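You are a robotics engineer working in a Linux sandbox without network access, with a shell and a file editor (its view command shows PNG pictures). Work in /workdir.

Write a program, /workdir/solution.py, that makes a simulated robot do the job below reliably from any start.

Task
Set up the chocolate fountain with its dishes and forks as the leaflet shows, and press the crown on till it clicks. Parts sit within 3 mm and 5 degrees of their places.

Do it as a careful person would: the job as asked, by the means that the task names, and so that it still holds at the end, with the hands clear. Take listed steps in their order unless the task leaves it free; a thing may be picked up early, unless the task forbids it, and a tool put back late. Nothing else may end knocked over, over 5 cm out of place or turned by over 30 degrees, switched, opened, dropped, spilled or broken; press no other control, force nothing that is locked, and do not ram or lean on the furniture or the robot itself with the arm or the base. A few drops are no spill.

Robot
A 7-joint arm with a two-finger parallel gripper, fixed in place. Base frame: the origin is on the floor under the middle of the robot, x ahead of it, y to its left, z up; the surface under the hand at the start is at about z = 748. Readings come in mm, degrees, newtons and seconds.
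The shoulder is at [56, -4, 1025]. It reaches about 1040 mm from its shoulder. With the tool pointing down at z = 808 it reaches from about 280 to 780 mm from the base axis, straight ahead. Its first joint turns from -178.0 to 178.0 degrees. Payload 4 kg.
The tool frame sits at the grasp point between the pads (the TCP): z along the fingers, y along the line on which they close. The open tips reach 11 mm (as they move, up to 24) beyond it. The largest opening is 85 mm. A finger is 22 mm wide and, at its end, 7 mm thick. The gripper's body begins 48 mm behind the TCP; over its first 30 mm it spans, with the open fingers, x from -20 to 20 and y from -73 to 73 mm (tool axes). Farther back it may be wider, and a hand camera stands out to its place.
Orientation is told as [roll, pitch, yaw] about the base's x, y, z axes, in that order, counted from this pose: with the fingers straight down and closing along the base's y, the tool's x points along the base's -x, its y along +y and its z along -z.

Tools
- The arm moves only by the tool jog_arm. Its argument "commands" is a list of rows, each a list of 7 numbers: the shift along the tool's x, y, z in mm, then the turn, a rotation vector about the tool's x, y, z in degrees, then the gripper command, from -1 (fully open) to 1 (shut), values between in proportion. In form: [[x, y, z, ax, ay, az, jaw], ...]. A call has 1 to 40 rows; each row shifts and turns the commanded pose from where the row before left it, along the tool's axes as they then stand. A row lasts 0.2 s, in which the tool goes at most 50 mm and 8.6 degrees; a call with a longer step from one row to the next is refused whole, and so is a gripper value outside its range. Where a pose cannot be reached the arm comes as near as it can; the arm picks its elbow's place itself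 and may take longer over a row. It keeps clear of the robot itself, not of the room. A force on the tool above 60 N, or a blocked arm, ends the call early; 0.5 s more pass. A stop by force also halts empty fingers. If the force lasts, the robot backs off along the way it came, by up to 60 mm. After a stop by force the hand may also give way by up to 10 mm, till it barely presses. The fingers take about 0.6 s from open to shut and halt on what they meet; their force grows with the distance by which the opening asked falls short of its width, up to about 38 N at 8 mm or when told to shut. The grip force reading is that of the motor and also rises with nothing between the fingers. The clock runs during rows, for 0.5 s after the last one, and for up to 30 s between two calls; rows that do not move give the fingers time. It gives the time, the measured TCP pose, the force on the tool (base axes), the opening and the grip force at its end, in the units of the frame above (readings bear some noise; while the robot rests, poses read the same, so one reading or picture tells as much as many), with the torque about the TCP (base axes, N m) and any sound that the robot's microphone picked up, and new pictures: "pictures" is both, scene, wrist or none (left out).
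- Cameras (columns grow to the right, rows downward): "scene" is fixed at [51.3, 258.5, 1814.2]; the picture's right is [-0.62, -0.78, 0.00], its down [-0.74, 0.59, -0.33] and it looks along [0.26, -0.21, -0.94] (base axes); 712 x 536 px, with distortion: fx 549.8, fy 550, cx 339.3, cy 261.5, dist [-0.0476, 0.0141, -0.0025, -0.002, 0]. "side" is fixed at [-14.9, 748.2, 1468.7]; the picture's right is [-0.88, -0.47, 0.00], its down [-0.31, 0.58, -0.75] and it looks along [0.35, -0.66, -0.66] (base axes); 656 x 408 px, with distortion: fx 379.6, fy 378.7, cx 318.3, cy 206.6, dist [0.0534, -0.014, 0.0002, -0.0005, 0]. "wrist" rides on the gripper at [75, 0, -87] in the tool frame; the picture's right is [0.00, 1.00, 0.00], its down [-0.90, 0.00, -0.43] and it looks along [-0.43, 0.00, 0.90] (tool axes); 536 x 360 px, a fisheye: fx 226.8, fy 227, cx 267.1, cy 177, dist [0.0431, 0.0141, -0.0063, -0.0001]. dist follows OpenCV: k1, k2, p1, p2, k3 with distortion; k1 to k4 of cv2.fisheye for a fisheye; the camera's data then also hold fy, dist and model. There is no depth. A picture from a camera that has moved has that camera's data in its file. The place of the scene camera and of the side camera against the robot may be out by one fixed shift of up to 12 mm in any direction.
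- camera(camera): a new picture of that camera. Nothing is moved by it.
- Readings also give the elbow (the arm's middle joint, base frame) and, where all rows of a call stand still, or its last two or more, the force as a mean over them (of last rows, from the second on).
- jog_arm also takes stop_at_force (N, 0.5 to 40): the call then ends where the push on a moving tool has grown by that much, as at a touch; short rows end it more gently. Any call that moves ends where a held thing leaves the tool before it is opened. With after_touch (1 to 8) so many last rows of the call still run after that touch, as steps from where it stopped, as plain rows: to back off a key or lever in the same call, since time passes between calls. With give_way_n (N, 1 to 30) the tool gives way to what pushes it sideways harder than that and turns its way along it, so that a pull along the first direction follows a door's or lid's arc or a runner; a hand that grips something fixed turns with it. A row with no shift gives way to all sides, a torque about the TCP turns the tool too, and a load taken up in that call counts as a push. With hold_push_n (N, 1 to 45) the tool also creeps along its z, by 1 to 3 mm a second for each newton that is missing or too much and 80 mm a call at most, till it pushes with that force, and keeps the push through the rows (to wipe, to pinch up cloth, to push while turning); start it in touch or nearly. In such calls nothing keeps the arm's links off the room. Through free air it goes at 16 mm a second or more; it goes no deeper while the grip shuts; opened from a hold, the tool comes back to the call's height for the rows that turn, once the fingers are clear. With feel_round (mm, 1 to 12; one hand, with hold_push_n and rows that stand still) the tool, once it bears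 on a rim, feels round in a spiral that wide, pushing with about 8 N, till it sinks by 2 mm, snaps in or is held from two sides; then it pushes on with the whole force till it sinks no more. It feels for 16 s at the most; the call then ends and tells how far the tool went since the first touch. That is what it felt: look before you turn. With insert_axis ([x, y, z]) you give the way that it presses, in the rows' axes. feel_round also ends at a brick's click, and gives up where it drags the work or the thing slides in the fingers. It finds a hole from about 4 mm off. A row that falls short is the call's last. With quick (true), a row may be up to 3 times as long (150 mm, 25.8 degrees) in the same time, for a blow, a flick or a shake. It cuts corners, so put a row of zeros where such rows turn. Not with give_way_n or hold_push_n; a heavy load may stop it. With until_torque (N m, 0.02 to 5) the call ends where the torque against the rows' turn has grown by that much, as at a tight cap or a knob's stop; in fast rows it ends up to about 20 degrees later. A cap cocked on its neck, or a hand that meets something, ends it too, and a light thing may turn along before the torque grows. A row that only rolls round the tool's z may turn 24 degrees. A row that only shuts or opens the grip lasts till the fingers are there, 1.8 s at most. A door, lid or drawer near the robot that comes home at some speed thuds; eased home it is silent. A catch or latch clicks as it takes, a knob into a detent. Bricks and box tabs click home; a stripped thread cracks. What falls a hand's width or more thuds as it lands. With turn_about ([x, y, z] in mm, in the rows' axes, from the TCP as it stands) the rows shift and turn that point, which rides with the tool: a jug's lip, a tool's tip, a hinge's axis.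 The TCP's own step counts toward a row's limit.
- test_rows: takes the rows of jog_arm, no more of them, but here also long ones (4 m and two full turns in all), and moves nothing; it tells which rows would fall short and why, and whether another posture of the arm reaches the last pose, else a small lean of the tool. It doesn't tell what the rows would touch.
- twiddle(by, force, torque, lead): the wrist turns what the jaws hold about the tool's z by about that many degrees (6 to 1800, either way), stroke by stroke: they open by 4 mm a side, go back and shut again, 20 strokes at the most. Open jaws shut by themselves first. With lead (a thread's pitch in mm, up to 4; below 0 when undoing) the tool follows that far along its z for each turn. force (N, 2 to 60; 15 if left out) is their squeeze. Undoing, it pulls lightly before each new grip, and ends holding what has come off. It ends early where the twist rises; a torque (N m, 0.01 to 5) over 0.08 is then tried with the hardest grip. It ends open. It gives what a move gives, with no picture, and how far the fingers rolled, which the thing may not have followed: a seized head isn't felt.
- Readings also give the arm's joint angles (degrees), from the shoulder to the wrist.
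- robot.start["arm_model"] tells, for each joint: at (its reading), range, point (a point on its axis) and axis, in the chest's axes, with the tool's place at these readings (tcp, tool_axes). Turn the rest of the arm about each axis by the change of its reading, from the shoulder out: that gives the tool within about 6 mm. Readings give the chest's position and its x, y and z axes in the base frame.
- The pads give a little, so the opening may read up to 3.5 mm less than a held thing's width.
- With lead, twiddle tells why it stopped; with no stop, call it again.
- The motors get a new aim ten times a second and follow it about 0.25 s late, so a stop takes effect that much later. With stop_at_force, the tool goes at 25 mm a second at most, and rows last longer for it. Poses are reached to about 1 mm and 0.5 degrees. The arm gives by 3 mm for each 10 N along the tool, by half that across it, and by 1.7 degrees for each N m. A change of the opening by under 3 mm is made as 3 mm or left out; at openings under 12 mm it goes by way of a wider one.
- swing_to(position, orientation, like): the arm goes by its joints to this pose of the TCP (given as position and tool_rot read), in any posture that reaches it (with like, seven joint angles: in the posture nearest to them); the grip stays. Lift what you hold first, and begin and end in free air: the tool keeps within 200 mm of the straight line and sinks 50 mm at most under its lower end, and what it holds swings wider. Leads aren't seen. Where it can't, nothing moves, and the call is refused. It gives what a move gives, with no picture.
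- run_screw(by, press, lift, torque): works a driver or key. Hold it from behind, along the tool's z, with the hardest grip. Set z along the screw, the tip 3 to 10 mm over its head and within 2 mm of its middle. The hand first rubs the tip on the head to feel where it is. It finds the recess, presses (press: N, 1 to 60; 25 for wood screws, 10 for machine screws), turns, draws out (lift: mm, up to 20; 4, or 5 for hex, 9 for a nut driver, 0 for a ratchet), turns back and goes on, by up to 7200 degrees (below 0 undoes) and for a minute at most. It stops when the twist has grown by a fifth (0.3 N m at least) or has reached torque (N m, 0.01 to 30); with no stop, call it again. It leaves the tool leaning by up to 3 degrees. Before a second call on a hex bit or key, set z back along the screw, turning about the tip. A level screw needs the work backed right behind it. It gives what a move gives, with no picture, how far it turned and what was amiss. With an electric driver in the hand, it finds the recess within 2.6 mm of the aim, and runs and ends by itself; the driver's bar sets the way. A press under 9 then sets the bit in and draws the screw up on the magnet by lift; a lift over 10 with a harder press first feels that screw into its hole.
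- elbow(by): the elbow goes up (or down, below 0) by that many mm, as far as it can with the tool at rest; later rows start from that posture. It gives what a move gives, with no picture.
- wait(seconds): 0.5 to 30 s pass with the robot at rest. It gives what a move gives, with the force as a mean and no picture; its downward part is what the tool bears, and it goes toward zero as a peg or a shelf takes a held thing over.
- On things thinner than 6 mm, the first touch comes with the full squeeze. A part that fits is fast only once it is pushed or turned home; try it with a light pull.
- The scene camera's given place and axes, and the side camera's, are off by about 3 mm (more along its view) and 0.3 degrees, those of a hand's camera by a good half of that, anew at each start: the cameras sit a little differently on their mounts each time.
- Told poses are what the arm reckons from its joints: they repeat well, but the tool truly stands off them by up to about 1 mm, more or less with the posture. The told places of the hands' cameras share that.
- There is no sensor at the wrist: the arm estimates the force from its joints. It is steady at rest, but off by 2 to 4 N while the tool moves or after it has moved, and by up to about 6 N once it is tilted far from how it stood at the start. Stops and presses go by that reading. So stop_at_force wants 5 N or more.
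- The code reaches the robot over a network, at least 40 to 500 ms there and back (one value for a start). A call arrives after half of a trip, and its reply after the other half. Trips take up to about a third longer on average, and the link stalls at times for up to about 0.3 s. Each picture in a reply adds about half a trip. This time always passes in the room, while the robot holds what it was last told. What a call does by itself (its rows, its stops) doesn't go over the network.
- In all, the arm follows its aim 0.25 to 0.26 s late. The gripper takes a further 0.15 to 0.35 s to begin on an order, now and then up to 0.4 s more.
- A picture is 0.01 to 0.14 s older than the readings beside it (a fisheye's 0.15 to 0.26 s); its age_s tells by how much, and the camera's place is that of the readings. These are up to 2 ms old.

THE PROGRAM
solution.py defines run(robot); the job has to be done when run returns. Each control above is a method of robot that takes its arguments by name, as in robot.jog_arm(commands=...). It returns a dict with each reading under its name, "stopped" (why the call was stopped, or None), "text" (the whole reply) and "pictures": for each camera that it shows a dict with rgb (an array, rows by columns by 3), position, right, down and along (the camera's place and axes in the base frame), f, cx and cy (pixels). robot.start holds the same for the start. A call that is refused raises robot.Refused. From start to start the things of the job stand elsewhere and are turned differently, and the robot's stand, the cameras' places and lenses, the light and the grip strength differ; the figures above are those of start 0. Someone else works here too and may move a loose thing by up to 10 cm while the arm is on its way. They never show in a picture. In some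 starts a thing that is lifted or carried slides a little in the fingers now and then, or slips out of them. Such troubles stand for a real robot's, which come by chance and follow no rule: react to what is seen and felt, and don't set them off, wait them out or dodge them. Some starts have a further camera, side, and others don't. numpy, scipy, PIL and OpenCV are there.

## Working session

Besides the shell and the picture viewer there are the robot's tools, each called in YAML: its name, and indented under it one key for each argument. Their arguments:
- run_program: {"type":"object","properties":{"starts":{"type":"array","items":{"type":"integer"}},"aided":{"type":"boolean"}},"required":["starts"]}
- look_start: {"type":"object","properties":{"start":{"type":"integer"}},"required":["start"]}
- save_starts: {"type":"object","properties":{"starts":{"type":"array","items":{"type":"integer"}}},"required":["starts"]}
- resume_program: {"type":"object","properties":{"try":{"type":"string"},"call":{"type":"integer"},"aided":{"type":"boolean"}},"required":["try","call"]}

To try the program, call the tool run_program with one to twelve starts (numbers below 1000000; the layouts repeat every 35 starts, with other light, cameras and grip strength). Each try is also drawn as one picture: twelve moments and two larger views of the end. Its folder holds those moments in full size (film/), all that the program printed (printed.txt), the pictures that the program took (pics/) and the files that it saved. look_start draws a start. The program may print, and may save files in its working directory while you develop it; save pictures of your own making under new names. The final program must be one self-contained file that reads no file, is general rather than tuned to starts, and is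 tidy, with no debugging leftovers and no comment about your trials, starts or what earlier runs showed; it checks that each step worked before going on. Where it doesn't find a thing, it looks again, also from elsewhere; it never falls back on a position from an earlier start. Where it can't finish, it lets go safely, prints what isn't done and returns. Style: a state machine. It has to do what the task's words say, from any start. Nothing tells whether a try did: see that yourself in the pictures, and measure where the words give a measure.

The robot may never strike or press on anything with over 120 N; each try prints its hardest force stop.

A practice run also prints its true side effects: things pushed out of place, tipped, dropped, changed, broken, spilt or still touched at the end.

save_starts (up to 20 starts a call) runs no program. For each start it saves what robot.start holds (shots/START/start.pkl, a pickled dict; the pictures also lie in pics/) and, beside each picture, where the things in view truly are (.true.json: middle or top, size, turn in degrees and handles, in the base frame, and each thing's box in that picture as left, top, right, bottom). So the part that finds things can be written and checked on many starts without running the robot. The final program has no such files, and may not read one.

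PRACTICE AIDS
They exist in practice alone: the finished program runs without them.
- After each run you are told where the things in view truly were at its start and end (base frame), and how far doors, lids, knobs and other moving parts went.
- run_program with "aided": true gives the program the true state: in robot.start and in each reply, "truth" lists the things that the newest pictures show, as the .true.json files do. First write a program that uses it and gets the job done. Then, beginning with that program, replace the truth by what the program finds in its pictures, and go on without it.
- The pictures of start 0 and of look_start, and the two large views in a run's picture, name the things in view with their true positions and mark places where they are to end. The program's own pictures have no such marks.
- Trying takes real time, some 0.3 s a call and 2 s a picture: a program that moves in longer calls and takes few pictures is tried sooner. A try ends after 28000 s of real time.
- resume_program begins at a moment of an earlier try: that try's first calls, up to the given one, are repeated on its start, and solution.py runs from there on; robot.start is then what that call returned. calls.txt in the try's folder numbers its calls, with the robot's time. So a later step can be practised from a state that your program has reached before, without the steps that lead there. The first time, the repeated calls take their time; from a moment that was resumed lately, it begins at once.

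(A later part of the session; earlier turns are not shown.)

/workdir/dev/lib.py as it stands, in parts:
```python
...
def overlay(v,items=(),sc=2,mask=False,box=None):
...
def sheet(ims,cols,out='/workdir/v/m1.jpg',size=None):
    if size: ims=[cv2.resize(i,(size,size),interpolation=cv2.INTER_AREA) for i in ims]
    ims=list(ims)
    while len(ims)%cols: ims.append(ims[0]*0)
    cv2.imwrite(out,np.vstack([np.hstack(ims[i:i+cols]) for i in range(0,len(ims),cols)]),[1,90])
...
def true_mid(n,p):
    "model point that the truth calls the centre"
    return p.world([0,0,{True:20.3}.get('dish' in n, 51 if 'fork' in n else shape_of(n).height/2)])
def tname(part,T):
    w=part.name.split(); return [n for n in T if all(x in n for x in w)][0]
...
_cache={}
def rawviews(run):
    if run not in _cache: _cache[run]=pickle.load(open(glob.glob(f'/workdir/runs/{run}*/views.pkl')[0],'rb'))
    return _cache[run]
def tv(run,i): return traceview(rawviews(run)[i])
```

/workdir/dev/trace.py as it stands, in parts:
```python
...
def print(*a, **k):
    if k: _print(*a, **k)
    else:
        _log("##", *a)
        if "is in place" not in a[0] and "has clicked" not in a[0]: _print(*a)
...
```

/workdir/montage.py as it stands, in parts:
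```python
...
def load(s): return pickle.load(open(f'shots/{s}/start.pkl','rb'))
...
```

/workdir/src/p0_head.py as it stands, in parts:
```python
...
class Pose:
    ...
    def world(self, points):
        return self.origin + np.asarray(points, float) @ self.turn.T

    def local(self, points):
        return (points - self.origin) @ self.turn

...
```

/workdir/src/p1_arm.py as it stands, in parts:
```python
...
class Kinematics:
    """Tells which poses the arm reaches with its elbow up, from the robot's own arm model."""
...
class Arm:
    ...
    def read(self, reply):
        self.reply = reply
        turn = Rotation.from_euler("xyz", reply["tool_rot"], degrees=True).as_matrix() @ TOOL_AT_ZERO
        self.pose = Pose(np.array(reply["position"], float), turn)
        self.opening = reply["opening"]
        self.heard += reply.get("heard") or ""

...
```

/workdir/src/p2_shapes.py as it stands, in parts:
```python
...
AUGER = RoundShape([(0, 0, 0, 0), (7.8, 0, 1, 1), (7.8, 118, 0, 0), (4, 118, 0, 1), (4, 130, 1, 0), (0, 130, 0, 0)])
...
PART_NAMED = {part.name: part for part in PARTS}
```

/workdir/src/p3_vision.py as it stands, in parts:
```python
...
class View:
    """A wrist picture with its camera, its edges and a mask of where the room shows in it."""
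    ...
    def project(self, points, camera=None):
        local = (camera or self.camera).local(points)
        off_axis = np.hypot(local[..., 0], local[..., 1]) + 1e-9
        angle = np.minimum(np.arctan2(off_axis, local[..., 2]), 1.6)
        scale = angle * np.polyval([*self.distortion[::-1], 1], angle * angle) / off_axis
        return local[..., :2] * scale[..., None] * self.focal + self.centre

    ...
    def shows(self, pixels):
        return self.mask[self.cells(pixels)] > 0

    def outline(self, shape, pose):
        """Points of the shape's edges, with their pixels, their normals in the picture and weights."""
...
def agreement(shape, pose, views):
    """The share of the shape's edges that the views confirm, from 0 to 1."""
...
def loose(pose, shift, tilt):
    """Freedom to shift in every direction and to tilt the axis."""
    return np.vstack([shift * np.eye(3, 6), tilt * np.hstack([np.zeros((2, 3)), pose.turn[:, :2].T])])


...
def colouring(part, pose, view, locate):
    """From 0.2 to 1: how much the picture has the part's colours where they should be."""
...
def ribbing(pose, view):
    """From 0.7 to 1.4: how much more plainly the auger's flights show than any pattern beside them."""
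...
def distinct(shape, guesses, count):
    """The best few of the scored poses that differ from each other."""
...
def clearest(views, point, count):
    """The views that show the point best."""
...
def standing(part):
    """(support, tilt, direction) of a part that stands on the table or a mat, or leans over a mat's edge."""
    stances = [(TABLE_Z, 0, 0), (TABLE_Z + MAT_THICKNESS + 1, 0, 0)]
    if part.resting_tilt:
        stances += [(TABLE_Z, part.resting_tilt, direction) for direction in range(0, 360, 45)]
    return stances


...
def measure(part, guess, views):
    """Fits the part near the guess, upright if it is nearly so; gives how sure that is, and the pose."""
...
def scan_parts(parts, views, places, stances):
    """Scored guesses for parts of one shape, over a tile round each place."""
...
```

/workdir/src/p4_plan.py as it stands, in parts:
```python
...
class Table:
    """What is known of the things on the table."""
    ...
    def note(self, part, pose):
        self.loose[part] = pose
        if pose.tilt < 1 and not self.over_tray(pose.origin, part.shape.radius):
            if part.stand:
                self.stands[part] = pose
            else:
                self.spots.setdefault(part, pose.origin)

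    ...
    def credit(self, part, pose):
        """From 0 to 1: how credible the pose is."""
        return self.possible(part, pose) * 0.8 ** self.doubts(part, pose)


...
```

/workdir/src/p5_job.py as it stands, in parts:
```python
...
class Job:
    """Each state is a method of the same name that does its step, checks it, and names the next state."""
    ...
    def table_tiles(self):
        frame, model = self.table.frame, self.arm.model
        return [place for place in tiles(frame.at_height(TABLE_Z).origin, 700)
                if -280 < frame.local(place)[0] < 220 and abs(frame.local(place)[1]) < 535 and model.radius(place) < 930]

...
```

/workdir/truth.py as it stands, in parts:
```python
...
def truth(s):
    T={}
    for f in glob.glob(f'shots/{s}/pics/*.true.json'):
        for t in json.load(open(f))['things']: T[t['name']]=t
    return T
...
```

```bash
cd /workdir && cat src/p0_head.py src/p1_arm.py; cat dev/lib.py dev/surv.py dev/ed.py
```

```text
"""Sets up the chocolate fountain with its dishes and forks, and presses the crown on.

All parts are round, so each is described by a profile and has a pose made of the middle of its
foot and its axis. Poses are found by fitting the profiles to the edges in wrist pictures.
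Lengths are in mm, angles in degrees, forces in N, places in the robot's base frame.
"""
import copy
from dataclasses import dataclass, field
from enum import Enum, auto
from itertools import product

import cv2
import numpy as np
from scipy.spatial.transform import Rotation

UP = np.array([0.0, 0.0, 1.0])
TABLE_Z = 748.0
MAT_THICKNESS = 12.0


# ---------------------------------------------------------------- geometry

def unit(v):
    return v / (np.linalg.norm(v, axis=-1, keepdims=True) + 1e-12)


def rotation(vector):
    """Rotation matrix of a rotation vector in degrees."""
    return cv2.Rodrigues(np.radians(np.asarray(vector, float)))[0]


def rotation_vector(matrix):
    return Rotation.from_matrix(matrix).as_rotvec(degrees=True)


def heading(angle):
    return np.array([np.cos(np.radians(angle)), np.sin(np.radians(angle)), 0.0])


def flat_distance(a, b):
    return np.linalg.norm((a - b)[:2])


def azimuth(v):
    return np.degrees(np.arctan2(v[1], v[0]))


def wrapped(angle):
    return (angle + 180.0) % 360.0 - 180.0


def angle_between(a, b):
    return np.degrees(np.arccos(np.clip(np.dot(a, b), -1.0, 1.0)))


def across(axis):
    """Two unit vectors at right angles to the axis and to each other."""
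    first = unit(np.cross(axis, [0.0, 1.0, 0.0] if abs(axis[1]) < 0.8 else UP))
    return first, np.cross(axis, first)


@dataclass
class Pose:
    origin: np.ndarray
    turn: np.ndarray = field(default_factory=lambda: np.eye(3))

    @classmethod
    def along(cls, origin, axis):
        return cls(origin, np.column_stack([*across(axis), axis]))

    @property
    def axis(self):
        return self.turn[:, 2]

    @property
    def tilt(self):
        return angle_between(self.axis, UP)

    def world(self, points):
        return self.origin + np.asarray(points, float) @ self.turn.T

    def local(self, points):
        return (points - self.origin) @ self.turn

    def carrying(self, inner):
        return Pose(self.world(inner.origin), self.turn @ inner.turn)

    def relative(self, outer):
        return Pose(self.local(outer.origin), self.turn.T @ outer.turn)

    def shifted(self, shift):
        return Pose(self.origin + shift, self.turn)

    def at_height(self, z):
        return self.shifted((z - self.origin[2]) * UP)

    def moved(self, twist, pivot):
        """Shifted by twist[:3] and turned about the pivot by twist[3:]."""
        turn = rotation(twist[3:])
        return Pose(pivot + twist[:3] + turn @ (self.origin - pivot), turn @ self.turn)


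FLIP = np.diag([1.0, -1.0, -1.0])
TOOL_AT_ZERO = np.diag([-1.0, 1.0, -1.0])
CAMERA_IN_TOOL = np.array([75.0, 0.0, -87.0])


def hand_axes(facing, lean, roll=0.0):
    """Tool axes with the camera on the side `facing` and the fingertips leaning that way."""
    return rotation([0, 0, facing]) @ rotation([roll, 0, 0]) @ rotation([0, -lean, 0]) @ FLIP


def hand_angles(axes):
    """The facing, lean and roll that give these tool axes."""
    facing, lean = np.arctan2(axes[0, 1], -axes[1, 1]), np.arctan2(axes[2, 0], -axes[2, 2])
    return np.degrees([facing, lean, -np.arcsin(np.clip(axes[2, 1], -1, 1))])


def fingertip_reach(opening):
    """How far the fingertips stand beyond the TCP; they swing forward as they shut."""
    return np.sqrt(57.15 ** 2 - (opening / 2 - 5) ** 2) - 32.1


# ---------------------------------------------------------------- the arm

class Kinematics:
    """Tells which poses the arm reaches with its elbow up, from the robot's own arm model."""

    FREE = [0, 1, 3, 4, 5, 6]

    def __init__(self, start):
        model = start["arm_model"]
        origin, chest = np.array(start["chest position"]), np.array(start["chest axes"]).T
        self.rest = np.array(model["at"])
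        self.limits = np.array(model["range"]) + [3.0, -3.0]
        self.limits[3, 0] += 7.0
        self.points = np.array(model["point"]) @ chest.T + origin
        self.axes = unit(np.array(model["axis"]) @ chest.T)
        self.tcp = chest @ model["tcp"] + origin
        self.tool = chest @ np.array(model["tool_axes"]).T
        self.column = self.points[0] * [1, 1, 0]

    def bearing(self, point):
        return azimuth(point - self.column)

    def radius(self, point):
        return flat_distance(point, self.column)

    def twist(self, pose):
        """How far the camera's side of the hand is turned from pointing away from the column."""
        return wrapped(hand_angles(pose.turn)[0] - self.bearing(pose.origin))

    def forward(self, joints):
        turn, shift, points, axes = np.eye(3), np.zeros(3), [], []
        for point, axis, angle in zip(self.points, self.axes, joints - self.rest):
            points.append(turn @ point + shift)
            axes.append(turn @ axis)
            step = rotation(axis * angle)
            shift, turn = shift + turn @ (point - step @ point), turn @ step
        return turn @ self.tcp + shift, turn @ self.tool, np.array(points), np.array(axes)

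    def solve(self, pose):
        """Joint angles for the tool's pose, or None where it is out of reach."""
        joints = np.array([self.bearing(pose.origin), 35, 0, 80, 0, 60, np.clip(self.twist(pose), -160, 160)], float)
        for _ in range(30):
            tcp, tool, points, spins = self.forward(joints)
            error = np.r_[(pose.origin - tcp) / 300, cv2.Rodrigues(pose.turn @ tool.T)[0].ravel()]
            if np.linalg.norm(error) < 2e-3:
                return joints
            jacobian = np.vstack([np.cross(spins, tcp - points).T / 300, spins.T])[:, self.FREE]
            step = np.degrees(np.linalg.solve(jacobian.T @ jacobian + 0.002 * np.eye(6), jacobian.T @ error))
            joints[self.FREE] += step * min(1.0, 25 / np.abs(step).max())
            joints = np.clip(joints, *self.limits.T)
        return None

    def reaches(self, *poses):
        return all(self.solve(pose) is not None for pose in poses)

    def wrist_bent(self, pose):
        """Whether the arm reaches the pose with its wrist bent enough not to turn over on the way on."""
        joints = self.solve(pose)
        return joints is not None and joints[5] > 18

    def arc(self, start, end):
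        """Poses from start to end that go round the arm's column and never wind the wrist up."""
        first, last = (np.array([self.bearing(pose.origin), self.radius(pose.origin), pose.origin[2],
                                 self.twist(pose), *hand_angles(pose.turn)[1:]]) for pose in (start, end))
        count = int(max(np.linalg.norm(end.origin - start.origin) / 30, np.abs(last - first)[3:].max() / 7)) + 1
        return [Pose(self.column + radius * heading(bearing) + z * UP, hand_axes(bearing + twist, lean, roll))
                for bearing, radius, z, twist, lean, roll in np.linspace(first, last, count + 1)[1:]]


class Arm:
    """Moves the tool through poses of the base frame and keeps the newest readings."""

    def __init__(self, robot):
        self.robot = robot
        self.model = Kinematics(robot.start)
        self.jaw = -1.0
        self.heard = ""
        self.read(robot.start)
        self.aim = self.pose

    def read(self, reply):
        self.reply = reply
        turn = Rotation.from_euler("xyz", reply["tool_rot"], degrees=True).as_matrix() @ TOOL_AT_ZERO
        self.pose = Pose(np.array(reply["position"], float), turn)
        self.opening = reply["opening"]
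        self.heard += reply.get("heard") or ""

    def jog(self, rows, **options):
        self.read(self.robot.jog_arm(commands=[[*row, self.jaw] for row in rows], pictures="none", **options))

    def stay(self, rows, **options):
        self.jog([[0] * 6] * rows, **options)

    def is_at(self, pose):
        return (np.linalg.norm(self.pose.origin - pose.origin) < 5
                and np.linalg.norm(rotation_vector(self.pose.turn.T @ pose.turn)) < 3)

    def is_blocked(self):
        return bool(self.reply["stopped"]) or np.linalg.norm(self.reply["force"]) > 9

    def follow(self, poses, step=40.0, **options):
        """Goes through the poses at `step` mm a row; tells whether it got to the last one."""
        rows, stations = [], []
        for pose in poses:
            shift, turn = pose.origin - self.aim.origin, rotation_vector(self.aim.turn.T @ pose.turn)
            count = int(max(np.linalg.norm(shift) / step, np.linalg.norm(turn) / 8)) + 1
            for i in range(count):
                local = (self.aim.turn @ rotation(turn * i / count)).T @ shift / count
                rows.append([*local.tolist(), *(turn / count).tolist()])
                stations.append(Pose(self.aim.origin + shift * (i + 1) / count,
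                                     self.aim.turn @ rotation(turn * (i + 1) / count)))
            self.aim = pose
        if not options:
            rows.append([0] * 6)
            stations.append(self.aim)
        for first in range(0, len(rows), 40):
            self.jog(rows[first:first + 40], **options)
            if self.reply["stopped"] or not self.is_at(stations[first:first + 40][-1]):
                self.aim = self.pose
                return False
        return True

    def move(self, pose, **options):
        return self.follow([pose], **options)

    def feel_to(self, pose, force=8):
        """Goes slowly to the pose, or as far as a first touch."""
        return self.move(pose, step=5, stop_at_force=force)

    def settle(self, pose):
        """Corrects the aim until the measured pose is the wanted one."""
        for _ in range(4):
            error = rotation_vector(self.aim.turn.T @ self.pose.turn)
            self.aim = Pose((self.aim.origin + self.pose.origin) / 2, self.aim.turn @ rotation(error / 2))
            if not self.move(pose, step=15):
                return False
            if flat_distance(self.pose.origin, pose.origin) < 0.5:
                break
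        return True

    def grip(self, opening):
        self.jaw = float(np.clip(1 - 2 * opening / 85, -1, 1))
        self.stay(4)

    def lift_elbow(self):
        """Takes the elbow back to its highest place, from which it drifts in long moves."""
        if abs(self.reply["joint angles"][2]) > 20:
            self.read(self.robot.elbow(by=150))

    def swing(self, pose):
        """Goes to the pose by the joints, which also puts the elbow back in its usual place."""
        joints = self.model.solve(pose)
        if joints is None:
            return False
        angles = Rotation.from_matrix(pose.turn @ TOOL_AT_ZERO).as_euler("xyz", degrees=True)
        try:
            self.read(self.robot.swing_to(position=pose.origin.tolist(), orientation=angles.tolist(),
                                          like=joints.tolist()))
        except self.robot.Refused:
            return False
        self.aim = self.pose
        return not self.reply["stopped"] and self.is_at(pose)

import pickle,glob,sys,time,json,os
import numpy as np
np.set_printoptions(precision=2,suppress=True,linewidth=170)
for _f in sorted(glob.glob('/workdir/src/p[0-9]_*.py')): exec(compile(open(_f).read(),_f,'exec'))
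def loadviews(f,mount=np.zeros(6)):
    V=pickle.load(open(f,'rb')); out=[]
    for v in V:
        w=View(v['pic'],Pose(v['position'],v['axes']),v['opening'],mount); w.tag=v['tag']; w.truth={t['name']:t for t in v.get('truth') or []}; w.raw=v['pic']['rgb']; out.append(w)
    return out
def logviews(f,mount=np.zeros(6)):
    out=[]
    for d in pickle.load(open(f,'rb')):
        if 'wrist' in (d.get('pictures') or {}):
            R=Rotation.from_euler('xyz',d['tool_rot'],degrees=True).as_matrix()@TOOL_AT_ZERO
            w=View(d['pictures']['wrist'],Pose(np.array(d['position']),R),d['opening'],mount); w.truth={t['name']:t for t in d.get('truth') or []}; w.raw=d['pictures']['wrist']['rgb']; out.append(w)
    return out
def overlay(v,items=(),sc=2,mask=False,box=None):
    im=cv2.resize(v.raw[:,:,::-1],None,fx=sc,fy=sc,interpolation=cv2.INTER_CUBIC)
    if mask:
        cs,_=cv2.findContours(cv2.resize(v.mask,None,fx=sc,fy=sc,interpolation=cv2.INTER_NEAREST),cv2.RETR_LIST,cv2.CHAIN_APPROX_NONE); cv2.drawContours(im,cs,-1,(255,0,255),1)
    for shape,pose in items:
        _,px,_,_=v.outline(shape,pose)
        for u in px[v.shows(px)]: cv2.circle(im,tuple(((u+.5)*sc-.5).round().astype(int).tolist()),1,(0,255,0),-1)
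    if box is not None:
        (x,y),h=box; im=cv2.getRectSubPix(im,(int(2*h*sc),int(2*h*sc)),(float((x+.5)*sc),float((y+.5)*sc)))
    return im
def sheet(ims,cols,out='/workdir/v/m1.jpg',size=None):
    if size: ims=[cv2.resize(i,(size,size),interpolation=cv2.INTER_AREA) for i in ims]
    ims=list(ims)
    while len(ims)%cols: ims.append(ims[0]*0)
    cv2.imwrite(out,np.vstack([np.hstack(ims[i:i+cols]) for i in range(0,len(ims),cols)]),[1,90])
def true_tray(t): 
    R=rotation([0,0,t['yaw']+90]); return Pose(np.array([*t['centre'][:2],748.])+R@[40,0,0],R)
def shape_of(n):
    if 'dish' in n: return DISH
    if 'fork' in n: return FORK
    for k,s in dict(basin=BASIN,auger=AUGER,tower=TOWER,crown=CROWN,large=LARGE_TIER,middle=MIDDLE_TIER,small=SMALL_TIER).items():
        if k in n: return s
def true_mid(n,p):
    "model point that the truth calls the centre"
    return p.world([0,0,{True:20.3}.get('dish' in n, 51 if 'fork' in n else shape_of(n).height/2)])
def tname(part,T):
    w=part.name.split(); return [n for n in T if all(x in n for x in w)][0]
def traceview(v):
    pic=dict(v['pic']); pic['rgb']=cv2.imdecode(pic['rgb'],1)
    w=View(pic,Pose(v['position'],v['axes']),v['opening'],v['mount']); w.raw=pic['rgb']; w.truth={t['name']:t for t in v.get('truth') or []}
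    w.part=PART_NAMED.get(v['part']); w.hold=v['hold'] and Pose(*v['hold']); w.tray=v['tray'] and Pose(*v['tray']); w.tag=v['tag']
    w.loose={PART_NAMED[n]:Pose(*p) for n,p in v['loose'].items()}; w.placed={PART_NAMED[n]:Pose(*p) for n,p in v['placed'].items()}
    return w
_cache={}
def rawviews(run):
    if run not in _cache: _cache[run]=pickle.load(open(glob.glob(f'/workdir/runs/{run}*/views.pkl')[0],'rb'))
    return _cache[run]
def tv(run,i): return traceview(rawviews(run)[i])
exec(open('dev/lib.py').read())
for d in sys.argv[1:]:
    run=os.path.basename(d); V=rawviews(run); st=int(run.split('start')[1])
    i0=[i for i,v in enumerate(V) if v['part']][0]
    views=[tv(run,i) for i in range(i0-7,i0)]; w=tv(run,i0); truth={}
    for v in views: truth.update(v.truth)
    J=Job.__new__(Job); T=J.table=Table(); T.frame=T.tray=w.tray
    class A: model=Kinematics(pickle.load(open(f'shots/{st%35}/start.pkl','rb')))
    J.arm=A; J.hold=None; J.survey_views=lambda: views; t0=time.time(); J.survey(); line=f'{run} {time.time()-t0:.0f}s'
    for part in PARTS:
        t=truth[tname(part,truth)]
        if part not in T.loose: line+=f' | {part.name} MISSING tilt {t["tilt"]}'; continue
        p=T.loose[part]; e=np.linalg.norm(true_mid(part.name,p)-t['centre']); s=likeness(part,p,clearest(views,p.world(part.shape.middle),3))
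        if e>6 or s<0.38 or part.shape is AUGER: line+=f' | {part.name} {s:.2f} err {e:.0f}'
    print(line,flush=True); _cache.clear()
def sub(p,*pairs):
    s=open(p).read()
    for a,b in zip(pairs[::2],pairs[1::2]):
        assert s.count(a)==1,(p,a,s.count(a)); s=s.replace(a,b)
    open(p,'w').write(s)
def between(p,a,b,new):
    s=open(p).read(); i=s.index(a); j=s.index(b,i+1) if b else len(s); open(p,'w').write(s[:i]+new+s[j:])
P0,P1,P2,P3,P4,P5=['/workdir/src/'+n+'.py' for n in ('p0_head','p1_arm','p2_shapes','p3_vision','p4_plan','p5_job')]
```

```bash
cd /workdir && cat src/p2_shapes.py; cat dev/trace.py
```

```text
# ---------------------------------------------------------------- what the things look like

def circle(radius, z, count):
    angles = (np.arange(count) + 0.5) * 2 * np.pi / count
    cos, sin = np.cos(angles), np.sin(angles)
    return np.column_stack([radius * cos, radius * sin, np.full(count, z)]), np.column_stack([-sin, cos, 0 * cos])


class RoundShape:
    """A solid of revolution.

    profile: (radius, height, edge, side) round its section; `edge` tells how plainly that corner
    shows as a ring, `side` how plainly the wall from there to the next corner shows in outline.
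    """

    MARGIN = 50

    def __init__(self, profile):
        self.profile = np.array(profile, float)
        radii, heights = self.profile[:, 0], self.profile[:, 1]
        self.radius, self.height = radii.max(), heights.max()
        self.tips, self.slender = self.height > self.radius, self.height > 2 * self.radius
        self.middle = np.array([0, 0, (heights.min() + self.height) / 2])
        rise = np.diff(heights)
        rise[np.abs(rise) < 0.01] = 0.01
        self.slope = np.diff(radii) / rise
        self.offset = radii[:-1] - self.slope * heights[:-1]
        self.low = np.minimum(heights[:-1], heights[:-1] + rise)
        self.high = np.maximum(heights[:-1], heights[:-1] + rise)
        self.hull = np.vstack([circle(radius, z, 16)[0] for radius, z in self.profile[:, :2]])
        section = np.ones((2 * int(self.height + 2 * self.MARGIN), 2 * int(self.radius + self.MARGIN)), np.uint8)
        cv2.fillPoly(section, [np.rint(2 * (self.profile[:, :2] + [0, self.MARGIN])).astype(np.int32)], 0)
        self.distances = cv2.distanceTransform(section, cv2.DIST_L2, 5) / 2
        self.thinning = 2 if self.radius > 15 else 1
        self.rings = []
        for radius, z, edge, _ in self.profile[self.profile[:, 2] > 0]:
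            count = int(np.clip(1.6 * radius, 16, 56))
            self.rings.append((*circle(radius, z, count), np.full(count, edge * 2 * np.pi * radius / count)))

    def distance(self, points):
        """How near the points come to the solid, up to about MARGIN."""
        cells = np.column_stack([points[:, 2] + self.MARGIN, np.hypot(points[:, 0], points[:, 1])])
        rows, columns = np.clip(np.rint(2 * cells).astype(int), 0, np.array(self.distances.shape) - 1).T
        return self.distances[rows, columns].min()

    def skin(self, index):
        """Points and outward normals on the surface between a corner and the next."""
        (r1, z1), (r2, z2) = self.profile[index:index + 2, :2]
        shares = (0.5,) if np.hypot(r2 - r1, z2 - z1) < 8 else (0.3, 0.65)
        points = np.vstack([circle(r1 + share * (r2 - r1), z1 + share * (z2 - z1), 12)[0] for share in shares])
        return points, unit((z2 - z1) * unit(points * [1, 1, 0]) - (r2 - r1) * UP)

    def resting(self, place, support, tilt, direction):
        """The pose with its middle over the place and its lowest point on the support."""
        pose = Pose.along(np.zeros(3), rotation(tilt * heading(direction + 90)) @ UP)
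        x, y, _ = place - pose.world(self.middle)
        return Pose(np.array([x, y, support - pose.world(self.hull)[:, 2].min()]), pose.turn)

    def hides(self, points, eye):
        """Which of the points the solid covers, seen from the eye."""
        ray = unit(eye - points)
        z, dz = points[:, 2:], ray[:, 2:]
        radius, growth = self.offset + self.slope * z, self.slope * dz
        a = (ray[:, :2] ** 2).sum(1)[:, None] - growth ** 2 + 1e-12
        b = (points * ray)[:, :2].sum(1)[:, None] - radius * growth
        c = (points[:, :2] ** 2).sum(1)[:, None] - radius ** 2
        root = b * b - a * c
        hidden = np.zeros(len(points), bool)
        for sign in (-1, 1):
            distance = (sign * np.sqrt(np.maximum(root, 0)) - b) / a
            level = z + distance * dz
            hidden |= ((root > 0) & (distance > 1.5) & (level >= self.low) & (level <= self.high)).any(1)
        return hidden

    def contours(self, eye):
        """Points, directions and weights of the edges that show from the eye."""
        pieces = list(self.rings)
        for (r1, z1, _, side), (r2, z2, _, _) in zip(self.profile[:-1], self.profile[1:]):
            if not side:
                continue
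            cosine = (r1 + (r2 - r1) / (z2 - z1) * (eye[2] - z1)) / (np.hypot(*eye[:2]) + 1e-9)
            if abs(cosine) >= 1:
                continue
            length = np.hypot(r2 - r1, z2 - z1)
            count = int(length / 4) + 1
            for sign in (-1, 1):
                outward = heading(azimuth(eye) + sign * np.degrees(np.arccos(cosine)))
                first, line = (r1 + 0.02) * outward + z1 * UP, (r2 - r1) * outward + (z2 - z1) * UP
                points = first + np.outer((np.arange(count) + 0.5) / count, line)
                pieces.append((points, np.tile(unit(line), (count, 1)), np.full(count, side * length / count)))
        points, directions, weights = (np.concatenate(column) for column in zip(*pieces))
        shown = ~self.hides(points, eye)
        return points[shown], directions[shown], weights[shown]


def tier_shape(rim, bore, collar, top):
    neck = top - 14
    return RoundShape([(rim, 0.8, 1, 0.5), (0.72 * rim, 0.55 * neck, 0, 0.5), (collar, neck, 0, 0.5),
                       (collar, top, 0.7, 0), (bore, top, 1.5, 0), (bore, neck - 2.5, 0.4, 0), (rim - 2, 0, 0, 0)])


BASIN = RoundShape([(5, 3.5, 1.5, 0), (5, 0, 0, 0), (49, 0, 0, 0.7), (69.4, 30, 1, 0), (46.8, 3.5, 0.4, 0),
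                    (26, 3.5, 0, 0), (26, 21, 0.7, 0), (20.9, 20, 1, 0), (20.9, 3.5, 0, 0), (5, 3.5, 0, 0)])
AUGER = RoundShape([(0, 0, 0, 0), (7.8, 0, 1, 1), (7.8, 118, 0, 0), (4, 118, 0, 1), (4, 130, 1, 0), (0, 130, 0, 0)])
TOWER = RoundShape([(8.5, 0, 0.5, 0), (20.5, 0, 1, 1), (20.5, 47, 0.7, 0), (17.8, 47, 0, 1), (17.8, 77, 0.6, 0),
                    (15.3, 77, 0, 1), (15.3, 107, 0.7, 0), (12.8, 107, 0, 1), (12.8, 137, 1, 0),
                    (8.5, 137, 1.5, 0), (8.5, 0, 0, 0)])
LARGE_TIER = tier_shape(60, 18.1, 22.2, 33)
MIDDLE_TIER = tier_shape(49, 15.6, 19.6, 29.6)
SMALL_TIER = tier_shape(38, 13.1, 17.0, 26.5)
CROWN = RoundShape([(13, 0, 0, 0), (17, 0, 0.7, 1), (17, 13, 0, 1), (21, 24, 1, 0), (15, 13, 0.6, 0),
                    (8.5, 13, 1.5, 0), (8.5, 9, 0, 0), (13, 9, 0, 0), (13, 0, 0, 0)])
DISH = RoundShape([(0, 0, 0, 0), (21.7, 0, 0.7, 1), (24.2, 37, 1, 0), (21.1, 37, 1, 0), (21, 34, 0, 0), (0, 39, 0, 0)])
FORK = RoundShape([(1.5, 0, 0, 0), (1.5, 54, 0, 0), (6.4, 54, 1, 1), (6.4, 101, 1, 0), (0, 102, 0, 0)])
LYING_AUGER = RoundShape([(0, 0, 0, 0), (7.8, 0, 1, 1.5), (7.8, 20, 0.7, 0), (4.2, 20, 0, 0.7), (4.2, 123, 0, 1),
                          (2.5, 130, 1.5, 0), (0, 130, 0, 0)])
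LYING_FORK = RoundShape([(1.5, 8, 0, 0.6), (1.5, 54, 0, 0), (6.4, 54, 1, 1), (6.4, 101, 1, 0), (0, 102, 0, 0)])
FORK_TUBE = RoundShape([(0, -3, 0, 0), (8.5, -3, 0, 0), (8.5, 54, 0, 0), (0, 54, 0, 0)])
AUGER_PEG = RoundShape([(0, 0, 0, 0), (4, 0, 0, 0), (4, 20, 0, 0), (0, 20, 0, 0)])


class TrayShape:
    """The fountain's base with its tray; the origin is on the table under the fountain's axis."""

    TOP = 16.0
    CORNERS = np.array([(82, 130, TOP), (-162, 130, TOP), (-162, -130, TOP), (82, -130, TOP)])
    HOLDERS = {"green": (22, 108), "blue": (-52, 108), "orange": (22, -108), "purple": (-52, -108)}
    RECESSES = {"strawberry": (-126, 96), "marshmallow": (-126, 32), "banana": (-126, -32), "fudge": (-126, -96)}
    DRUM = RoundShape([(0, TOP, 0, 0), (67.6, TOP, 1, 0), (56, 60, 0, 0), (52.3, 60, 0.4, 0), (52.3, 56, 0, 0),
                       (4, 56, 0, 0), (4, 76, 0, 0), (0, 76, 0, 0)])
    HOLDER = RoundShape([(8.8, TOP, 0, 0), (8.8, 52.5, 1.5, 0), (8.8, 71, 1.5, 0), (4, 70.5, 2, 0), (4, TOP, 0, 0)])
    RECESS = RoundShape([(22.5, TOP, 0.7, 0), (22.5, 8, 0, 0)])
    middle = np.array([-40, 0, 40.0])
    thinning = 5

    def __init__(self):
        self.members = [(self.DRUM, np.zeros(3))]
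        self.members += [(self.HOLDER, np.array([x, y, 0.0])) for x, y in self.HOLDERS.values()]
        self.members += [(self.RECESS, np.array([x, y, 0.0])) for x, y in self.RECESSES.values()]

    def contours(self, eye):
        pieces = []
        for shape, place in self.members:
            points, directions, weights = shape.contours(eye - place)
            pieces.append((points + place, directions, weights))
        for first, last in zip(self.CORNERS, np.roll(self.CORNERS, 1, 0)):
            points = np.linspace(first, last, 26)[1:-1]
            pieces.append((points, np.tile(unit(last - first), (24, 1)), np.full(24, 4.0)))
        points, directions, weights = (np.concatenate(column) for column in zip(*pieces))
        shown = ~self.DRUM.hides(points, eye)
        return points[shown], directions[shown], weights[shown]


TRAY = TrayShape()


def hand_blocks(opening):
    """The fingers, their links and the palm as blocks: eight corners each, in the tool frame."""
    half, tip = opening / 2, fingertip_reach(opening)
    sections = [(11, [(half, tip), (half + 7.5, tip), (half + 7.5, tip - 38), (half, tip - 38)]),
                (13.5, [(half + 7, tip - 20), (half + 26, tip - 48), (half + 24, tip - 58), (half + 2, tip - 44)]),
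                (19.5, [(half + 3, tip - 42), (half + 14, tip - 42), (20, -84), (6, -78)]),
                (10, [(half + 18, tip - 46), (half + 31, tip - 48), (half / 3 + 60, -88), (half / 3 + 46, -88)]),
                (30, [(0, -59), (38, -63), (42, -110), (0, -110)])]
    return np.array([[(x, side * y, z) for x in (-depth, depth) for y, z in section]
                     for depth, section in sections for side in (-1, 1)])


def hand_points(opening):
    """Points all over the hand, the wrist and the camera, in the tool frame."""
    camera = np.array([(x, y, z) for y in (-23, 23) for x, z in ((55, -66), (100, -72), (100, -120), (55, -120))])
    points = [circle(46, z, 24)[0] for z in range(-110, -330, -14)]
    for block in [*hand_blocks(opening), camera]:
        near, far = block[:4], block[4:]
        rim = [np.linspace(a, b, int(np.linalg.norm(a - b) / 9) + 2) for a, b in zip(near, np.roll(near, 1, 0))]
        points += [np.vstack(rim) + share * (far[0] - near[0]) for share in (0, 0.25, 0.5, 0.75, 1)]
    return np.vstack(points)


# ---------------------------------------------------------------- the parts

@dataclass(frozen=True)
class Tint:
    """A range of colours: hue in degrees, saturation and brightness from 0 to 1."""
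    hue: float
    hue_spread: float
    saturation: tuple
    brightness: tuple = (0.1, 1.0)

    def likeness(self, hsv):
        def within(value, low, high, margin):
            return np.clip(1 + np.minimum(value - low, high - value) / margin, 0, 1)

        return (within(wrapped(hsv[..., 0] - self.hue), -self.hue_spread, self.hue_spread, 0.5 * self.hue_spread)
                * within(hsv[..., 1], *self.saturation, 0.08) * within(hsv[..., 2], *self.brightness, 0.1))


@dataclass(eq=False)
class Part:
    name: str
    shape: RoundShape
    tints: dict                # colour of the surface that begins at each of these profile corners
    seat: tuple                # where its foot ends, in the tray's frame
    entry: float               # height of its foot when it starts onto its seat
    grip_band: tuple           # the pads stay above the first height and bear round the second
    grip_width: float
    leans: tuple               # the hand's lean against its axis: best, least, most
    resting_tilt: float = 0.0  # how it leans when it lies over a mat's edge
    stand: RoundShape = None   # what it comes on, if it does not stand by itself
    lying: RoundShape = None   # its outline when it lies on its side, if that is another
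    centred_on: str = None

    def __post_init__(self):
        self.patches = [(tint, *self.shape.skin(index)) for index, tint in self.tints.items()]

    @property
    def in_fountain(self):
        return self.seat[:2] == (0, 0)

    @property
    def seat_tolerance(self):
        """How far above its seat a touch still means that the part is home."""
        return {BASIN: 3.0, FORK: 15.0}.get(self.shape, min((self.entry - self.seat[2]) / 2, 6.0))

    def outline(self, pose):
        return self.lying if self.lying and pose.tilt > 45 else self.shape

    def hold(self, lean):
        """Its pose in the tool frame when it is gripped with the hand at this lean.

        Gripped from the side, it has the pads' leading corner pass its axis by less than its radius.
        """
        x, turn = -np.clip(lean / 6, -6, 6), hand_axes(0, lean).T
        sin, cos = abs(turn[0, 2]), -turn[2, 2]
        height = self.grip_band[0] + (11 - abs(x)) * sin
        origin = np.array([x, 0, fingertip_reach(self.grip_width)]) - height * turn[:, 2]
        if abs(lean) > 50:
            passing = max(17 * cos, -5 * cos) - min(self.grip_width / 2 - 1.5, 10)
            origin += passing * np.sign(lean) * turn[:, 0]
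        return Pose(origin, turn)


STEEL = Tint(0, 180, (0, 0.4), (0, 1))
DISH_TINTS = {"fudge": (Tint(24, 9, (0.3, 1)), Tint(33, 7, (0.45, 0.88), (0.25, 1))),
              "banana": (Tint(52, 14, (0.3, 1)), Tint(58, 22, (0.08, 0.4), (0.5, 1))),
              "marshmallow": (Tint(-25, 35, (0.1, 0.45), (0.3, 1)), Tint(0, 180, (0, 0.14), (0.5, 1))),
              "strawberry": (Tint(0, 11, (0.4, 1)), Tint(1, 9, (0.65, 1)))}
FORK_TINTS = {"green": Tint(124, 28, (0.28, 1)), "blue": Tint(218, 13, (0.4, 1)),
              "orange": Tint(28, 13, (0.5, 1), (0.45, 1)), "purple": Tint(276, 30, (0.28, 1))}

PARTS = [
    Part("basin", BASIN, {3: STEEL}, (0, 0, 56), 78, (6, 15), 52, (30, 15, 40)),
    Part("auger", AUGER, {1: Tint(0, 180, (0, 0.25), (0.4, 1))}, (0, 0, 60), 80, (96, 110), 15, (10, -10, 65),
         stand=AUGER_PEG, lying=LYING_AUGER),
    Part("tower", TOWER, {7: STEEL, 8: STEEL}, (0, 0, 60), 192, (110, 124), 25.3, (15, -10, 35), centred_on="basin"),
    Part("large tier", LARGE_TIER, {0: STEEL}, (0, 0, 90), 198, (20.5, 28), 44.5, (35, 35, 45), 9, centred_on="tower"),
    Part("middle tier", MIDDLE_TIER, {0: STEEL}, (0, 0, 123), 198, (17.5, 25), 39, (25, 15, 45), 9, centred_on="tower"),
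    Part("small tier", SMALL_TIER, {0: STEEL}, (0, 0, 156), 198, (14.5, 22), 33.8, (25, 5, 45), 9, centred_on="tower"),
    Part("crown", CROWN, {3: STEEL}, (0, 0, 189), 198, (5, 23), 39, (10, -30, 40), 23, centred_on="tower"),
    *(Part(f"{food} dish", DISH, {1: wall, 2: wall, 4: filling}, (*TRAY.RECESSES[food], 8), 17, (16, 35), 48,
           (5, -35, 35), 22) for food, (wall, filling) in DISH_TINTS.items()),
    *(Part(f"{colour} fork", FORK, {2: tint}, (*TRAY.HOLDERS[colour], 16), 71, (70, 86), 12.8, (5, -10, 65),
           stand=FORK_TUBE, lying=LYING_FORK) for colour, tint in FORK_TINTS.items()),
]
PART_NAMED = {part.name: part for part in PARTS}



# ---- development tracing
import pickle as _pickle, time as _time, functools as _ft
np.set_printoptions(precision=1, suppress=True, linewidth=200)
_out = open("trace.txt", "w"); _views = []; _J = []; _calls = [0]; _truth = {}
def _log(*a): print(*a, file=_out, flush=True)
def _fmt(p):
    if p is None: return "None"
    t = _J[0].table.tray
    return f"{t.local(p.origin) + [0,0,t.origin[2]-748] if t else p.origin} tilt {p.tilt:.1f}"
def _true(part):
    for n, t in _truth.items():
        if all(w in n for w in part.name.split()): return t
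def _err(part, p):
    t = _true(part)
    if t is None or p is None: return ""
    h = 20.3 if part.shape is DISH else 68 if part.shape is TOWER else part.shape.height / 2
    return f" ERR {p.world([0,0,h]) - t['centre']} truetilt {t['tilt']}"
def _wrap(owner, name, after):
    f = getattr(owner, name) if not isinstance(owner, dict) else owner[name]
    @_ft.wraps(f)
    def g(*a, **k):
        r = f(*a, **k); after(r, *a, **k); return r
    if isinstance(owner, dict): owner[name] = g
    else: setattr(owner, name, g)
_init = Job.__init__
def _init2(self, robot):
    _J.append(self); _init(self, robot)
Job.__init__ = _init2
def _look(self):
    d = self.robot.camera(camera="wrist"); _calls[0] += 1; picture = d["pictures"]["wrist"]
    _truth.clear(); _truth.update({t["name"]: t for t in d.get("truth") or []})
    t = self.table
    _views.append(dict(tag=_calls[0], pic={k: (cv2.imencode(".png", v)[1] if k == "rgb" else v) for k, v in picture.items()}, truth=d.get("truth"), position=self.arm.pose.origin, axes=self.arm.pose.turn, opening=self.arm.opening,
        mount=self.mount, part=self.part and self.part.name, hold=self.hold and (self.hold.origin.copy(), self.hold.turn), tray=t.tray and (t.tray.origin, t.tray.turn),
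        loose={p.name: (q.origin, q.turn) for p, q in t.loose.items()}, placed={p.name: (q.origin, q.turn) for p, q in t.placed.items()}))
    _log(f"  view {len(_views)-1} call {_calls[0]}")
    return View(picture, self.arm.pose, self.arm.opening, self.mount)
Job.look = _look
def _jog(r, self, rows, **o):
    _calls[0] += 1; d = self.reply
    extra = {k: v for k, v in d.items() if k not in ("stopped", "text", "time", "position", "tool_rot", "force", "ft_torque", "opening", "gripper_force", "joint angles", "elbow", "chest position", "chest axes", "pictures", "truth", "mean force", "stops so far", "joints allow a turn about the tool's z of") and not k.startswith("stopped in")}
    if d["stopped"] or extra or o: _log(f"  jog {_calls[0]} {o} {_fmt(self.pose)} F {d['force']} w {d['opening']} {(d['stopped'] or '')[:60]} {extra or ''}")
_wrap(Arm, "jog", _jog)
def _swing(r, self, p): _calls[0] += 1; _log(f"  swing {_calls[0]} {r} {self.reply['joint angles']}")
_wrap(Arm, "swing", _swing)
_le = Arm.lift_elbow
def _le2(self):
    b = self.reply; _le(self)
    if self.reply is not b:
        _calls[0] += 1; _log(f"  elbow {_calls[0]} {b['joint angles']} -> {self.reply['joint angles']} dt {self.reply['time'] - b['time']:.1f} moved {np.array(self.reply['position']) - b['position']}")
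Arm.lift_elbow = _le2
_wrap(Job, "seated", lambda r, self, part, v: _log(f"  seated {part.name} {likeness(part, r, v) if r else 0:.2f} {_fmt(r)}{_err(part, r)}"))
def _follow(r, self, poses, *a, **o):
    if not r and not self.reply["stopped"]: _log("  SHORT", _fmt(self.pose), "goal", _fmt(poses[-1]), self.reply["joint angles"], self.reply["text"].split("\n")[-1][:200])
_wrap(Arm, "follow", _follow)
_wrap(Arm, "grip", lambda r, self, w: w == 0 and _log("  grip", self.opening, self.reply["gripper_force"]))
for _s in State:
    if _s is not State.DONE:
        _wrap(Job, _s.name.lower(), lambda r, self, _s=_s: _log(f"{_s.name} {self.part.name if self.part else ''} -> {r.name} t={self.arm.reply['time']:.0f} call {_calls[0]} cpu {_time.process_time():.0f} J3 {self.arm.reply['joint angles'][2]}"))
_depth = [0]
_pick_out = pick_out
def pick_out(part, *a):
    _depth[0] += 1; r = _pick_out(part, *a); _depth[0] -= 1
    (r[0] > 0.4 or not _J[0].part or part is _J[0].part) and _log(f"  search {part.name} {r[0]:.2f} {_fmt(r[1])}{_err(part, r[1])}"); return r
_wrap(globals(), "measure", lambda r, part, g, v: _depth[0] or _log(f"  measure {r[0]:.2f} {np.array([likeness(part, r[1], [x]) * 100 for x in v]).round()} {_fmt(r[1])}{_err(part, r[1])}"))
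_wrap(globals(), "measure_held", lambda r, part, im, h, v: _log(f"  held {r[0]:.2f} foot change {h.local(r[1].origin)} swing {angle_between(h.axis, r[1].axis):.1f}{_err(part, v.tool.carrying(r[1]))}"))
def _tray(r, self, views):
    t = _truth.get("chocolate fountain base"); p = self.table.tray
    held = [] if self.hold is None else [(self.part.shape, views[0].tool.carrying(self.hold))]
    _log(f"  tray {r} {agreement(TRAY, p, [v.behind(held + self.table.assembled()) for v in views]):.2f} {p.origin} {azimuth(p.turn[:,0]):.1f}" + (f" ERR {p.world([-40,0,38]) - t['centre']}" if t else ""))
_wrap(Job, "update_tray", _tray)
_wrap(Job, "notice_moves", lambda r, self, v: r and _log("## neighbour moved"))
_wrap(globals(), "calibrate", lambda r, *a: _log("  mount", r[1].round(2).tolist()))
_wrap(Planner, "taking", lambda r, self, part, av: _log("  plan", r, r and hand_angles(tool_for(self.table.loose[part], r.spin, part.hold(r.lean)).turn)))
_print = print
def print(*a, **k):
    if k: _print(*a, **k)
    else:
        _log("##", *a)
        if "is in place" not in a[0] and "has clicked" not in a[0]: _print(*a)
_run = run
def run(robot):
    try: _run(robot)
    finally: _pickle.dump(_views, open("views.pkl", "wb"))
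```

```bash
cd /workdir && cat > /tmp/a.py <<'E'
exec(open('dev/lib.py').read())
run='024_start1030'; V=rawviews(run)
i0=[i for i,v in enumerate(V) if v['part']][0]
views=[tv(run,i) for i in range(i0-7,i0)]; w=tv(run,i0); truth={}
for v in views: truth.update(v.truth)
part=PART_NAMED['auger']; t=truth[tname(part,truth)]; print(t)
p=w.loose[part]; print(p.origin,w.tray.local(p.origin),p.tilt)
true=Pose(np.array(t['centre'])-[0,0,65])
ims=[]
for pose in (p,true):
    near=clearest(views,pose.world(AUGER.middle),3)
    s,q=measure(part,pose,near); print(s,q.origin,[round(agreement(AUGER,q,[v]),2) for v in near],[round(ribbing(q,v),2) for v in near],[round(colouring(part,q,v,View.project),2) for v in near])
    for v in near:
        ims.append(overlay(v,[(AUGER,q)],sc=3,box=(v.project(q.world(AUGER.middle)),70)))
sheet(ims,3)
E
python /tmp/a.py; grep -n "auger" runs/024_start1030/trace.txt | head -50
```

```text
{'name': 'spiral auger', 'centre': [512.0, -262.0, 825.0], 'size': [16.0, 16.0, 130.0], 'yaw': -90.0, 'tilt': 0, 'foot_top_z': [760.0, 890.0]}
[ 385.03 -461.15  750.26] [ -67.29 -498.72    1.97] 2.648372344320661
0.4888318175671545 [ 385.1  -460.79  751.24] [0.15, 0.34, 0.41] [np.float64(1.4), np.float64(0.7), np.float64(0.86)] [np.float64(1.0), np.float64(1.0), np.float64(1.0)]
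0.47425849273614723 [ 511.35 -262.75  760.27] [0.39, 0.21, 0.42] [np.float64(1.4), np.float64(1.4), np.float64(1.22)] [np.float64(1.0), np.float64(1.0), np.float64(1.0)]
39:  search auger 0.49 [ -67.3 -498.7    2.3] tilt 2.6 ERR [-124.1 -198.4   -9.8] truetilt 0
96:NEXT_PART auger -> FIND_PART t=209 call 93 cpu 62 J3 36.4
107:  search auger 0.31 [  36.7 -499.    -1.5] tilt 2.8 ERR [ -21.9 -202.   -13.6] truetilt 0
108:  search auger 0.43 [ -54.5 -499.    12.8] tilt 88.6 ERR [ -49.8 -197.1  -62.7] truetilt 0
109:  search auger 0.35 [ -96.  -499.2   13.1] tilt 77.9 ERR [ -92.6 -198.2  -50.2] truetilt 0
110:FIND_PART auger -> FIND_PART t=236 call 108 cpu 75 J3 5.8
118:  search auger 0.28 [  43.8 -498.     0.3] tilt 1.3 ERR [ -16.9 -199.7  -11.7] truetilt 0
119:  search auger 0.44 [  55.2 -497.5   11.7] tilt 88.2 ERR [ -70.  -195.9  -63.3] truetilt 0
120:  search auger 0.35 [ -96.1 -496.1   40.5] tilt 103.6 ERR [ -93.1 -195.8  -51.8] truetilt 0
121:FIND_PART auger -> FIND_PART t=266 call 121 cpu 89 J3 -14.2
126:FIND_PART auger -> TAKE t=289 call 127 cpu 89 J3 23.1
128:## The auger cannot be gripped where it lies.
129:TAKE auger -> FIND_PART t=289 call 127 cpu 92 J3 23.1
134:FIND_PART auger -> TAKE t=304 call 134 cpu 92 J3 26.6
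136:## The auger cannot be gripped where it lies.
137:TAKE auger -> FIND_PART t=304 call 134 cpu 94 J3 26.6
142:FIND_PART auger -> TAKE t=316 call 141 cpu 95 J3 28.0
144:## The auger cannot be gripped where it lies.
145:TAKE auger -> FIND_PART t=316 call 141 cpu 97 J3 28.0
150:FIND_PART auger -> TAKE t=329 call 148 cpu 97 J3 29.3
152:## The auger cannot be gripped where it lies.
153:TAKE auger -> FIND_PART t=329 call 148 cpu 99 J3 29.3
157:FIND_PART auger -> TAKE t=341 call 154 cpu 100 J3 28.9
159:## The auger cannot be gripped where it lies.
160:TAKE auger -> FIND_PART t=341 call 154 cpu 102 J3 28.9
166:FIND_PART auger -> TAKE t=357 call 162 cpu 102 J3 21.2
168:## The auger cannot be gripped where it lies.
169:TAKE auger -> FIND_PART t=357 call 162 cpu 104 J3 21.2
170:FIND_PART auger -> LEAVE_PART t=357 call 162 cpu 104 J3 21.2
171:LEAVE_PART auger -> NEXT_PART t=357 call 162 cpu 104 J3 21.2
456:## Not done: the auger is not in place; the tower is not in place; the large tier is not in place; the middle tier is not in place; the small tier is not in place; the crown is not in place; the crown has not clicked.
```

View /workdir/v/m1.jpg

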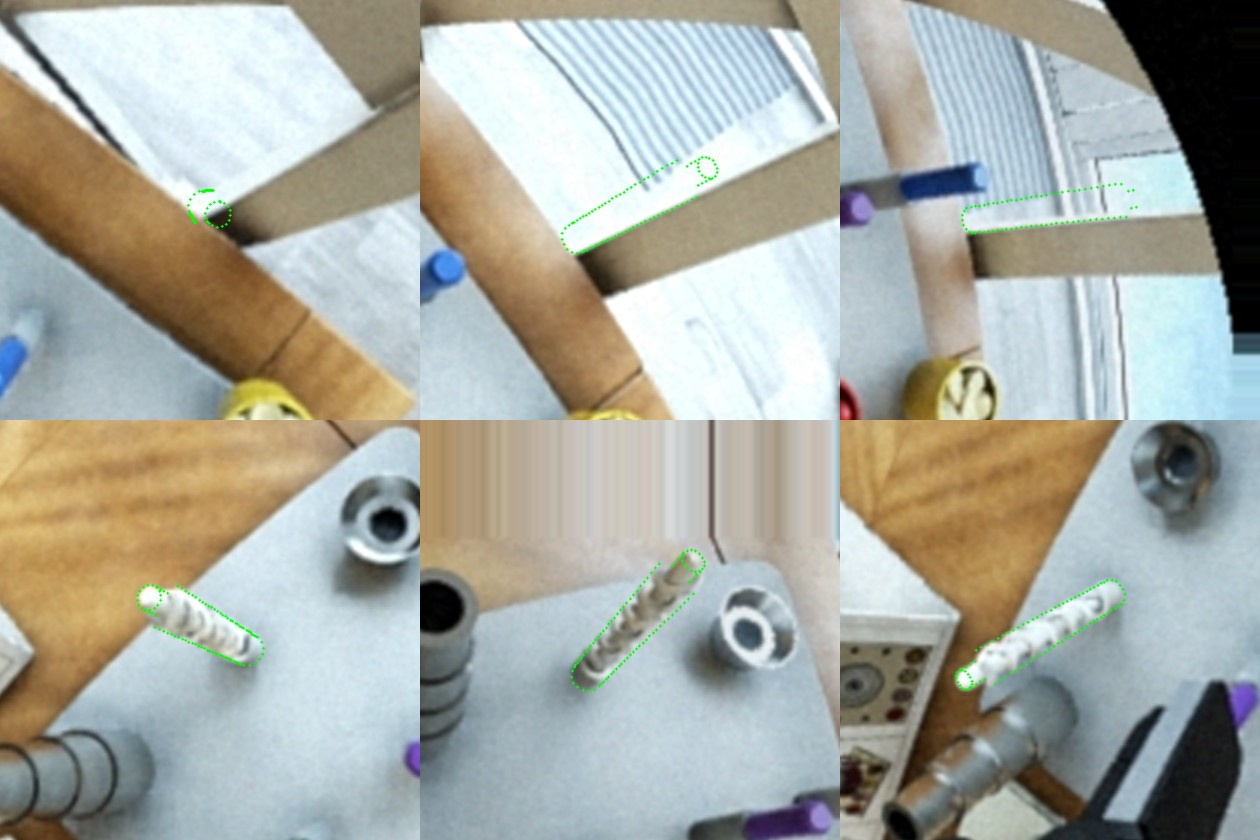

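```bash
cd /workdir && cat > dev/augdata.py <<'E'
exec(open('dev/lib.py').read())
out=[]
part=PART_NAMED['auger']
for d in sys.argv[2:]:
    run=os.path.basename(d)
    try: V=rawviews(run); st=int(run.split('start')[1]); i0=[i for i,v in enumerate(V) if v['part']][0]
    except Exception as e: continue
    if i0<8: continue
    views=[tv(run,i) for i in range(i0-7,i0)]; w=tv(run,i0); truth={}
    for v in views: truth.update(v.truth)
    if not truth: continue
    t=truth[tname(part,truth)]
    J=Job.__new__(Job); T=J.table=Table(); T.frame=T.tray=w.tray
    class A: model=Kinematics(pickle.load(open(f'shots/{st%35}/start.pkl','rb')))
    J.arm=A
    for p,q in w.loose.items():
        if p is not part: T.note(p,q)
    guesses=scan_parts([part],views,J.table_tiles(),standing(part))[part]
    ranked=sorted(guesses,key=lambda g:-g[0])[:200]; ranked=[(s*T.credit(part,p),p) for s,p in ranked]
    rows=[]
    for k,g in enumerate(distinct(AUGER,[g for g in ranked if g[0]>0],14)):
        near=clearest(views,g.world(AUGER.middle),3); s,p=measure(part,g,near)
        rows.append(dict(k=k,err=np.linalg.norm(true_mid('auger',p)-t['centre']),s=s,ok=T.credit(part,p),ag=agreement(AUGER,p,near),col=np.mean([colouring(part,p,v,View.project) for v in near]),
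          rib=[ribbing(p,v) for v in near],ln=[np.linalg.norm(np.diff(v.project(p.world([[0,0,10],[0,0,112]])),axis=0)) for v in near],
          shown=max(v.shows(v.outline(AUGER,p)[1]).mean() for v in near),at=T.tray.local(p.origin),tilt=p.tilt))
    out.append((run,rows)); _cache.clear()
    pickle.dump(out,open(sys.argv[1],'wb'))
E
(python dev/augdata.py /tmp/aug1.pkl runs/020* runs/021* runs/018* > /tmp/aug1.log 2>&1 &) ; python dev/augdata.py /tmp/aug2.pkl runs/022* runs/024* runs/019* > /tmp/aug2.log 2>&1; cat /tmp/aug?.log
```

```text
(no output)
```

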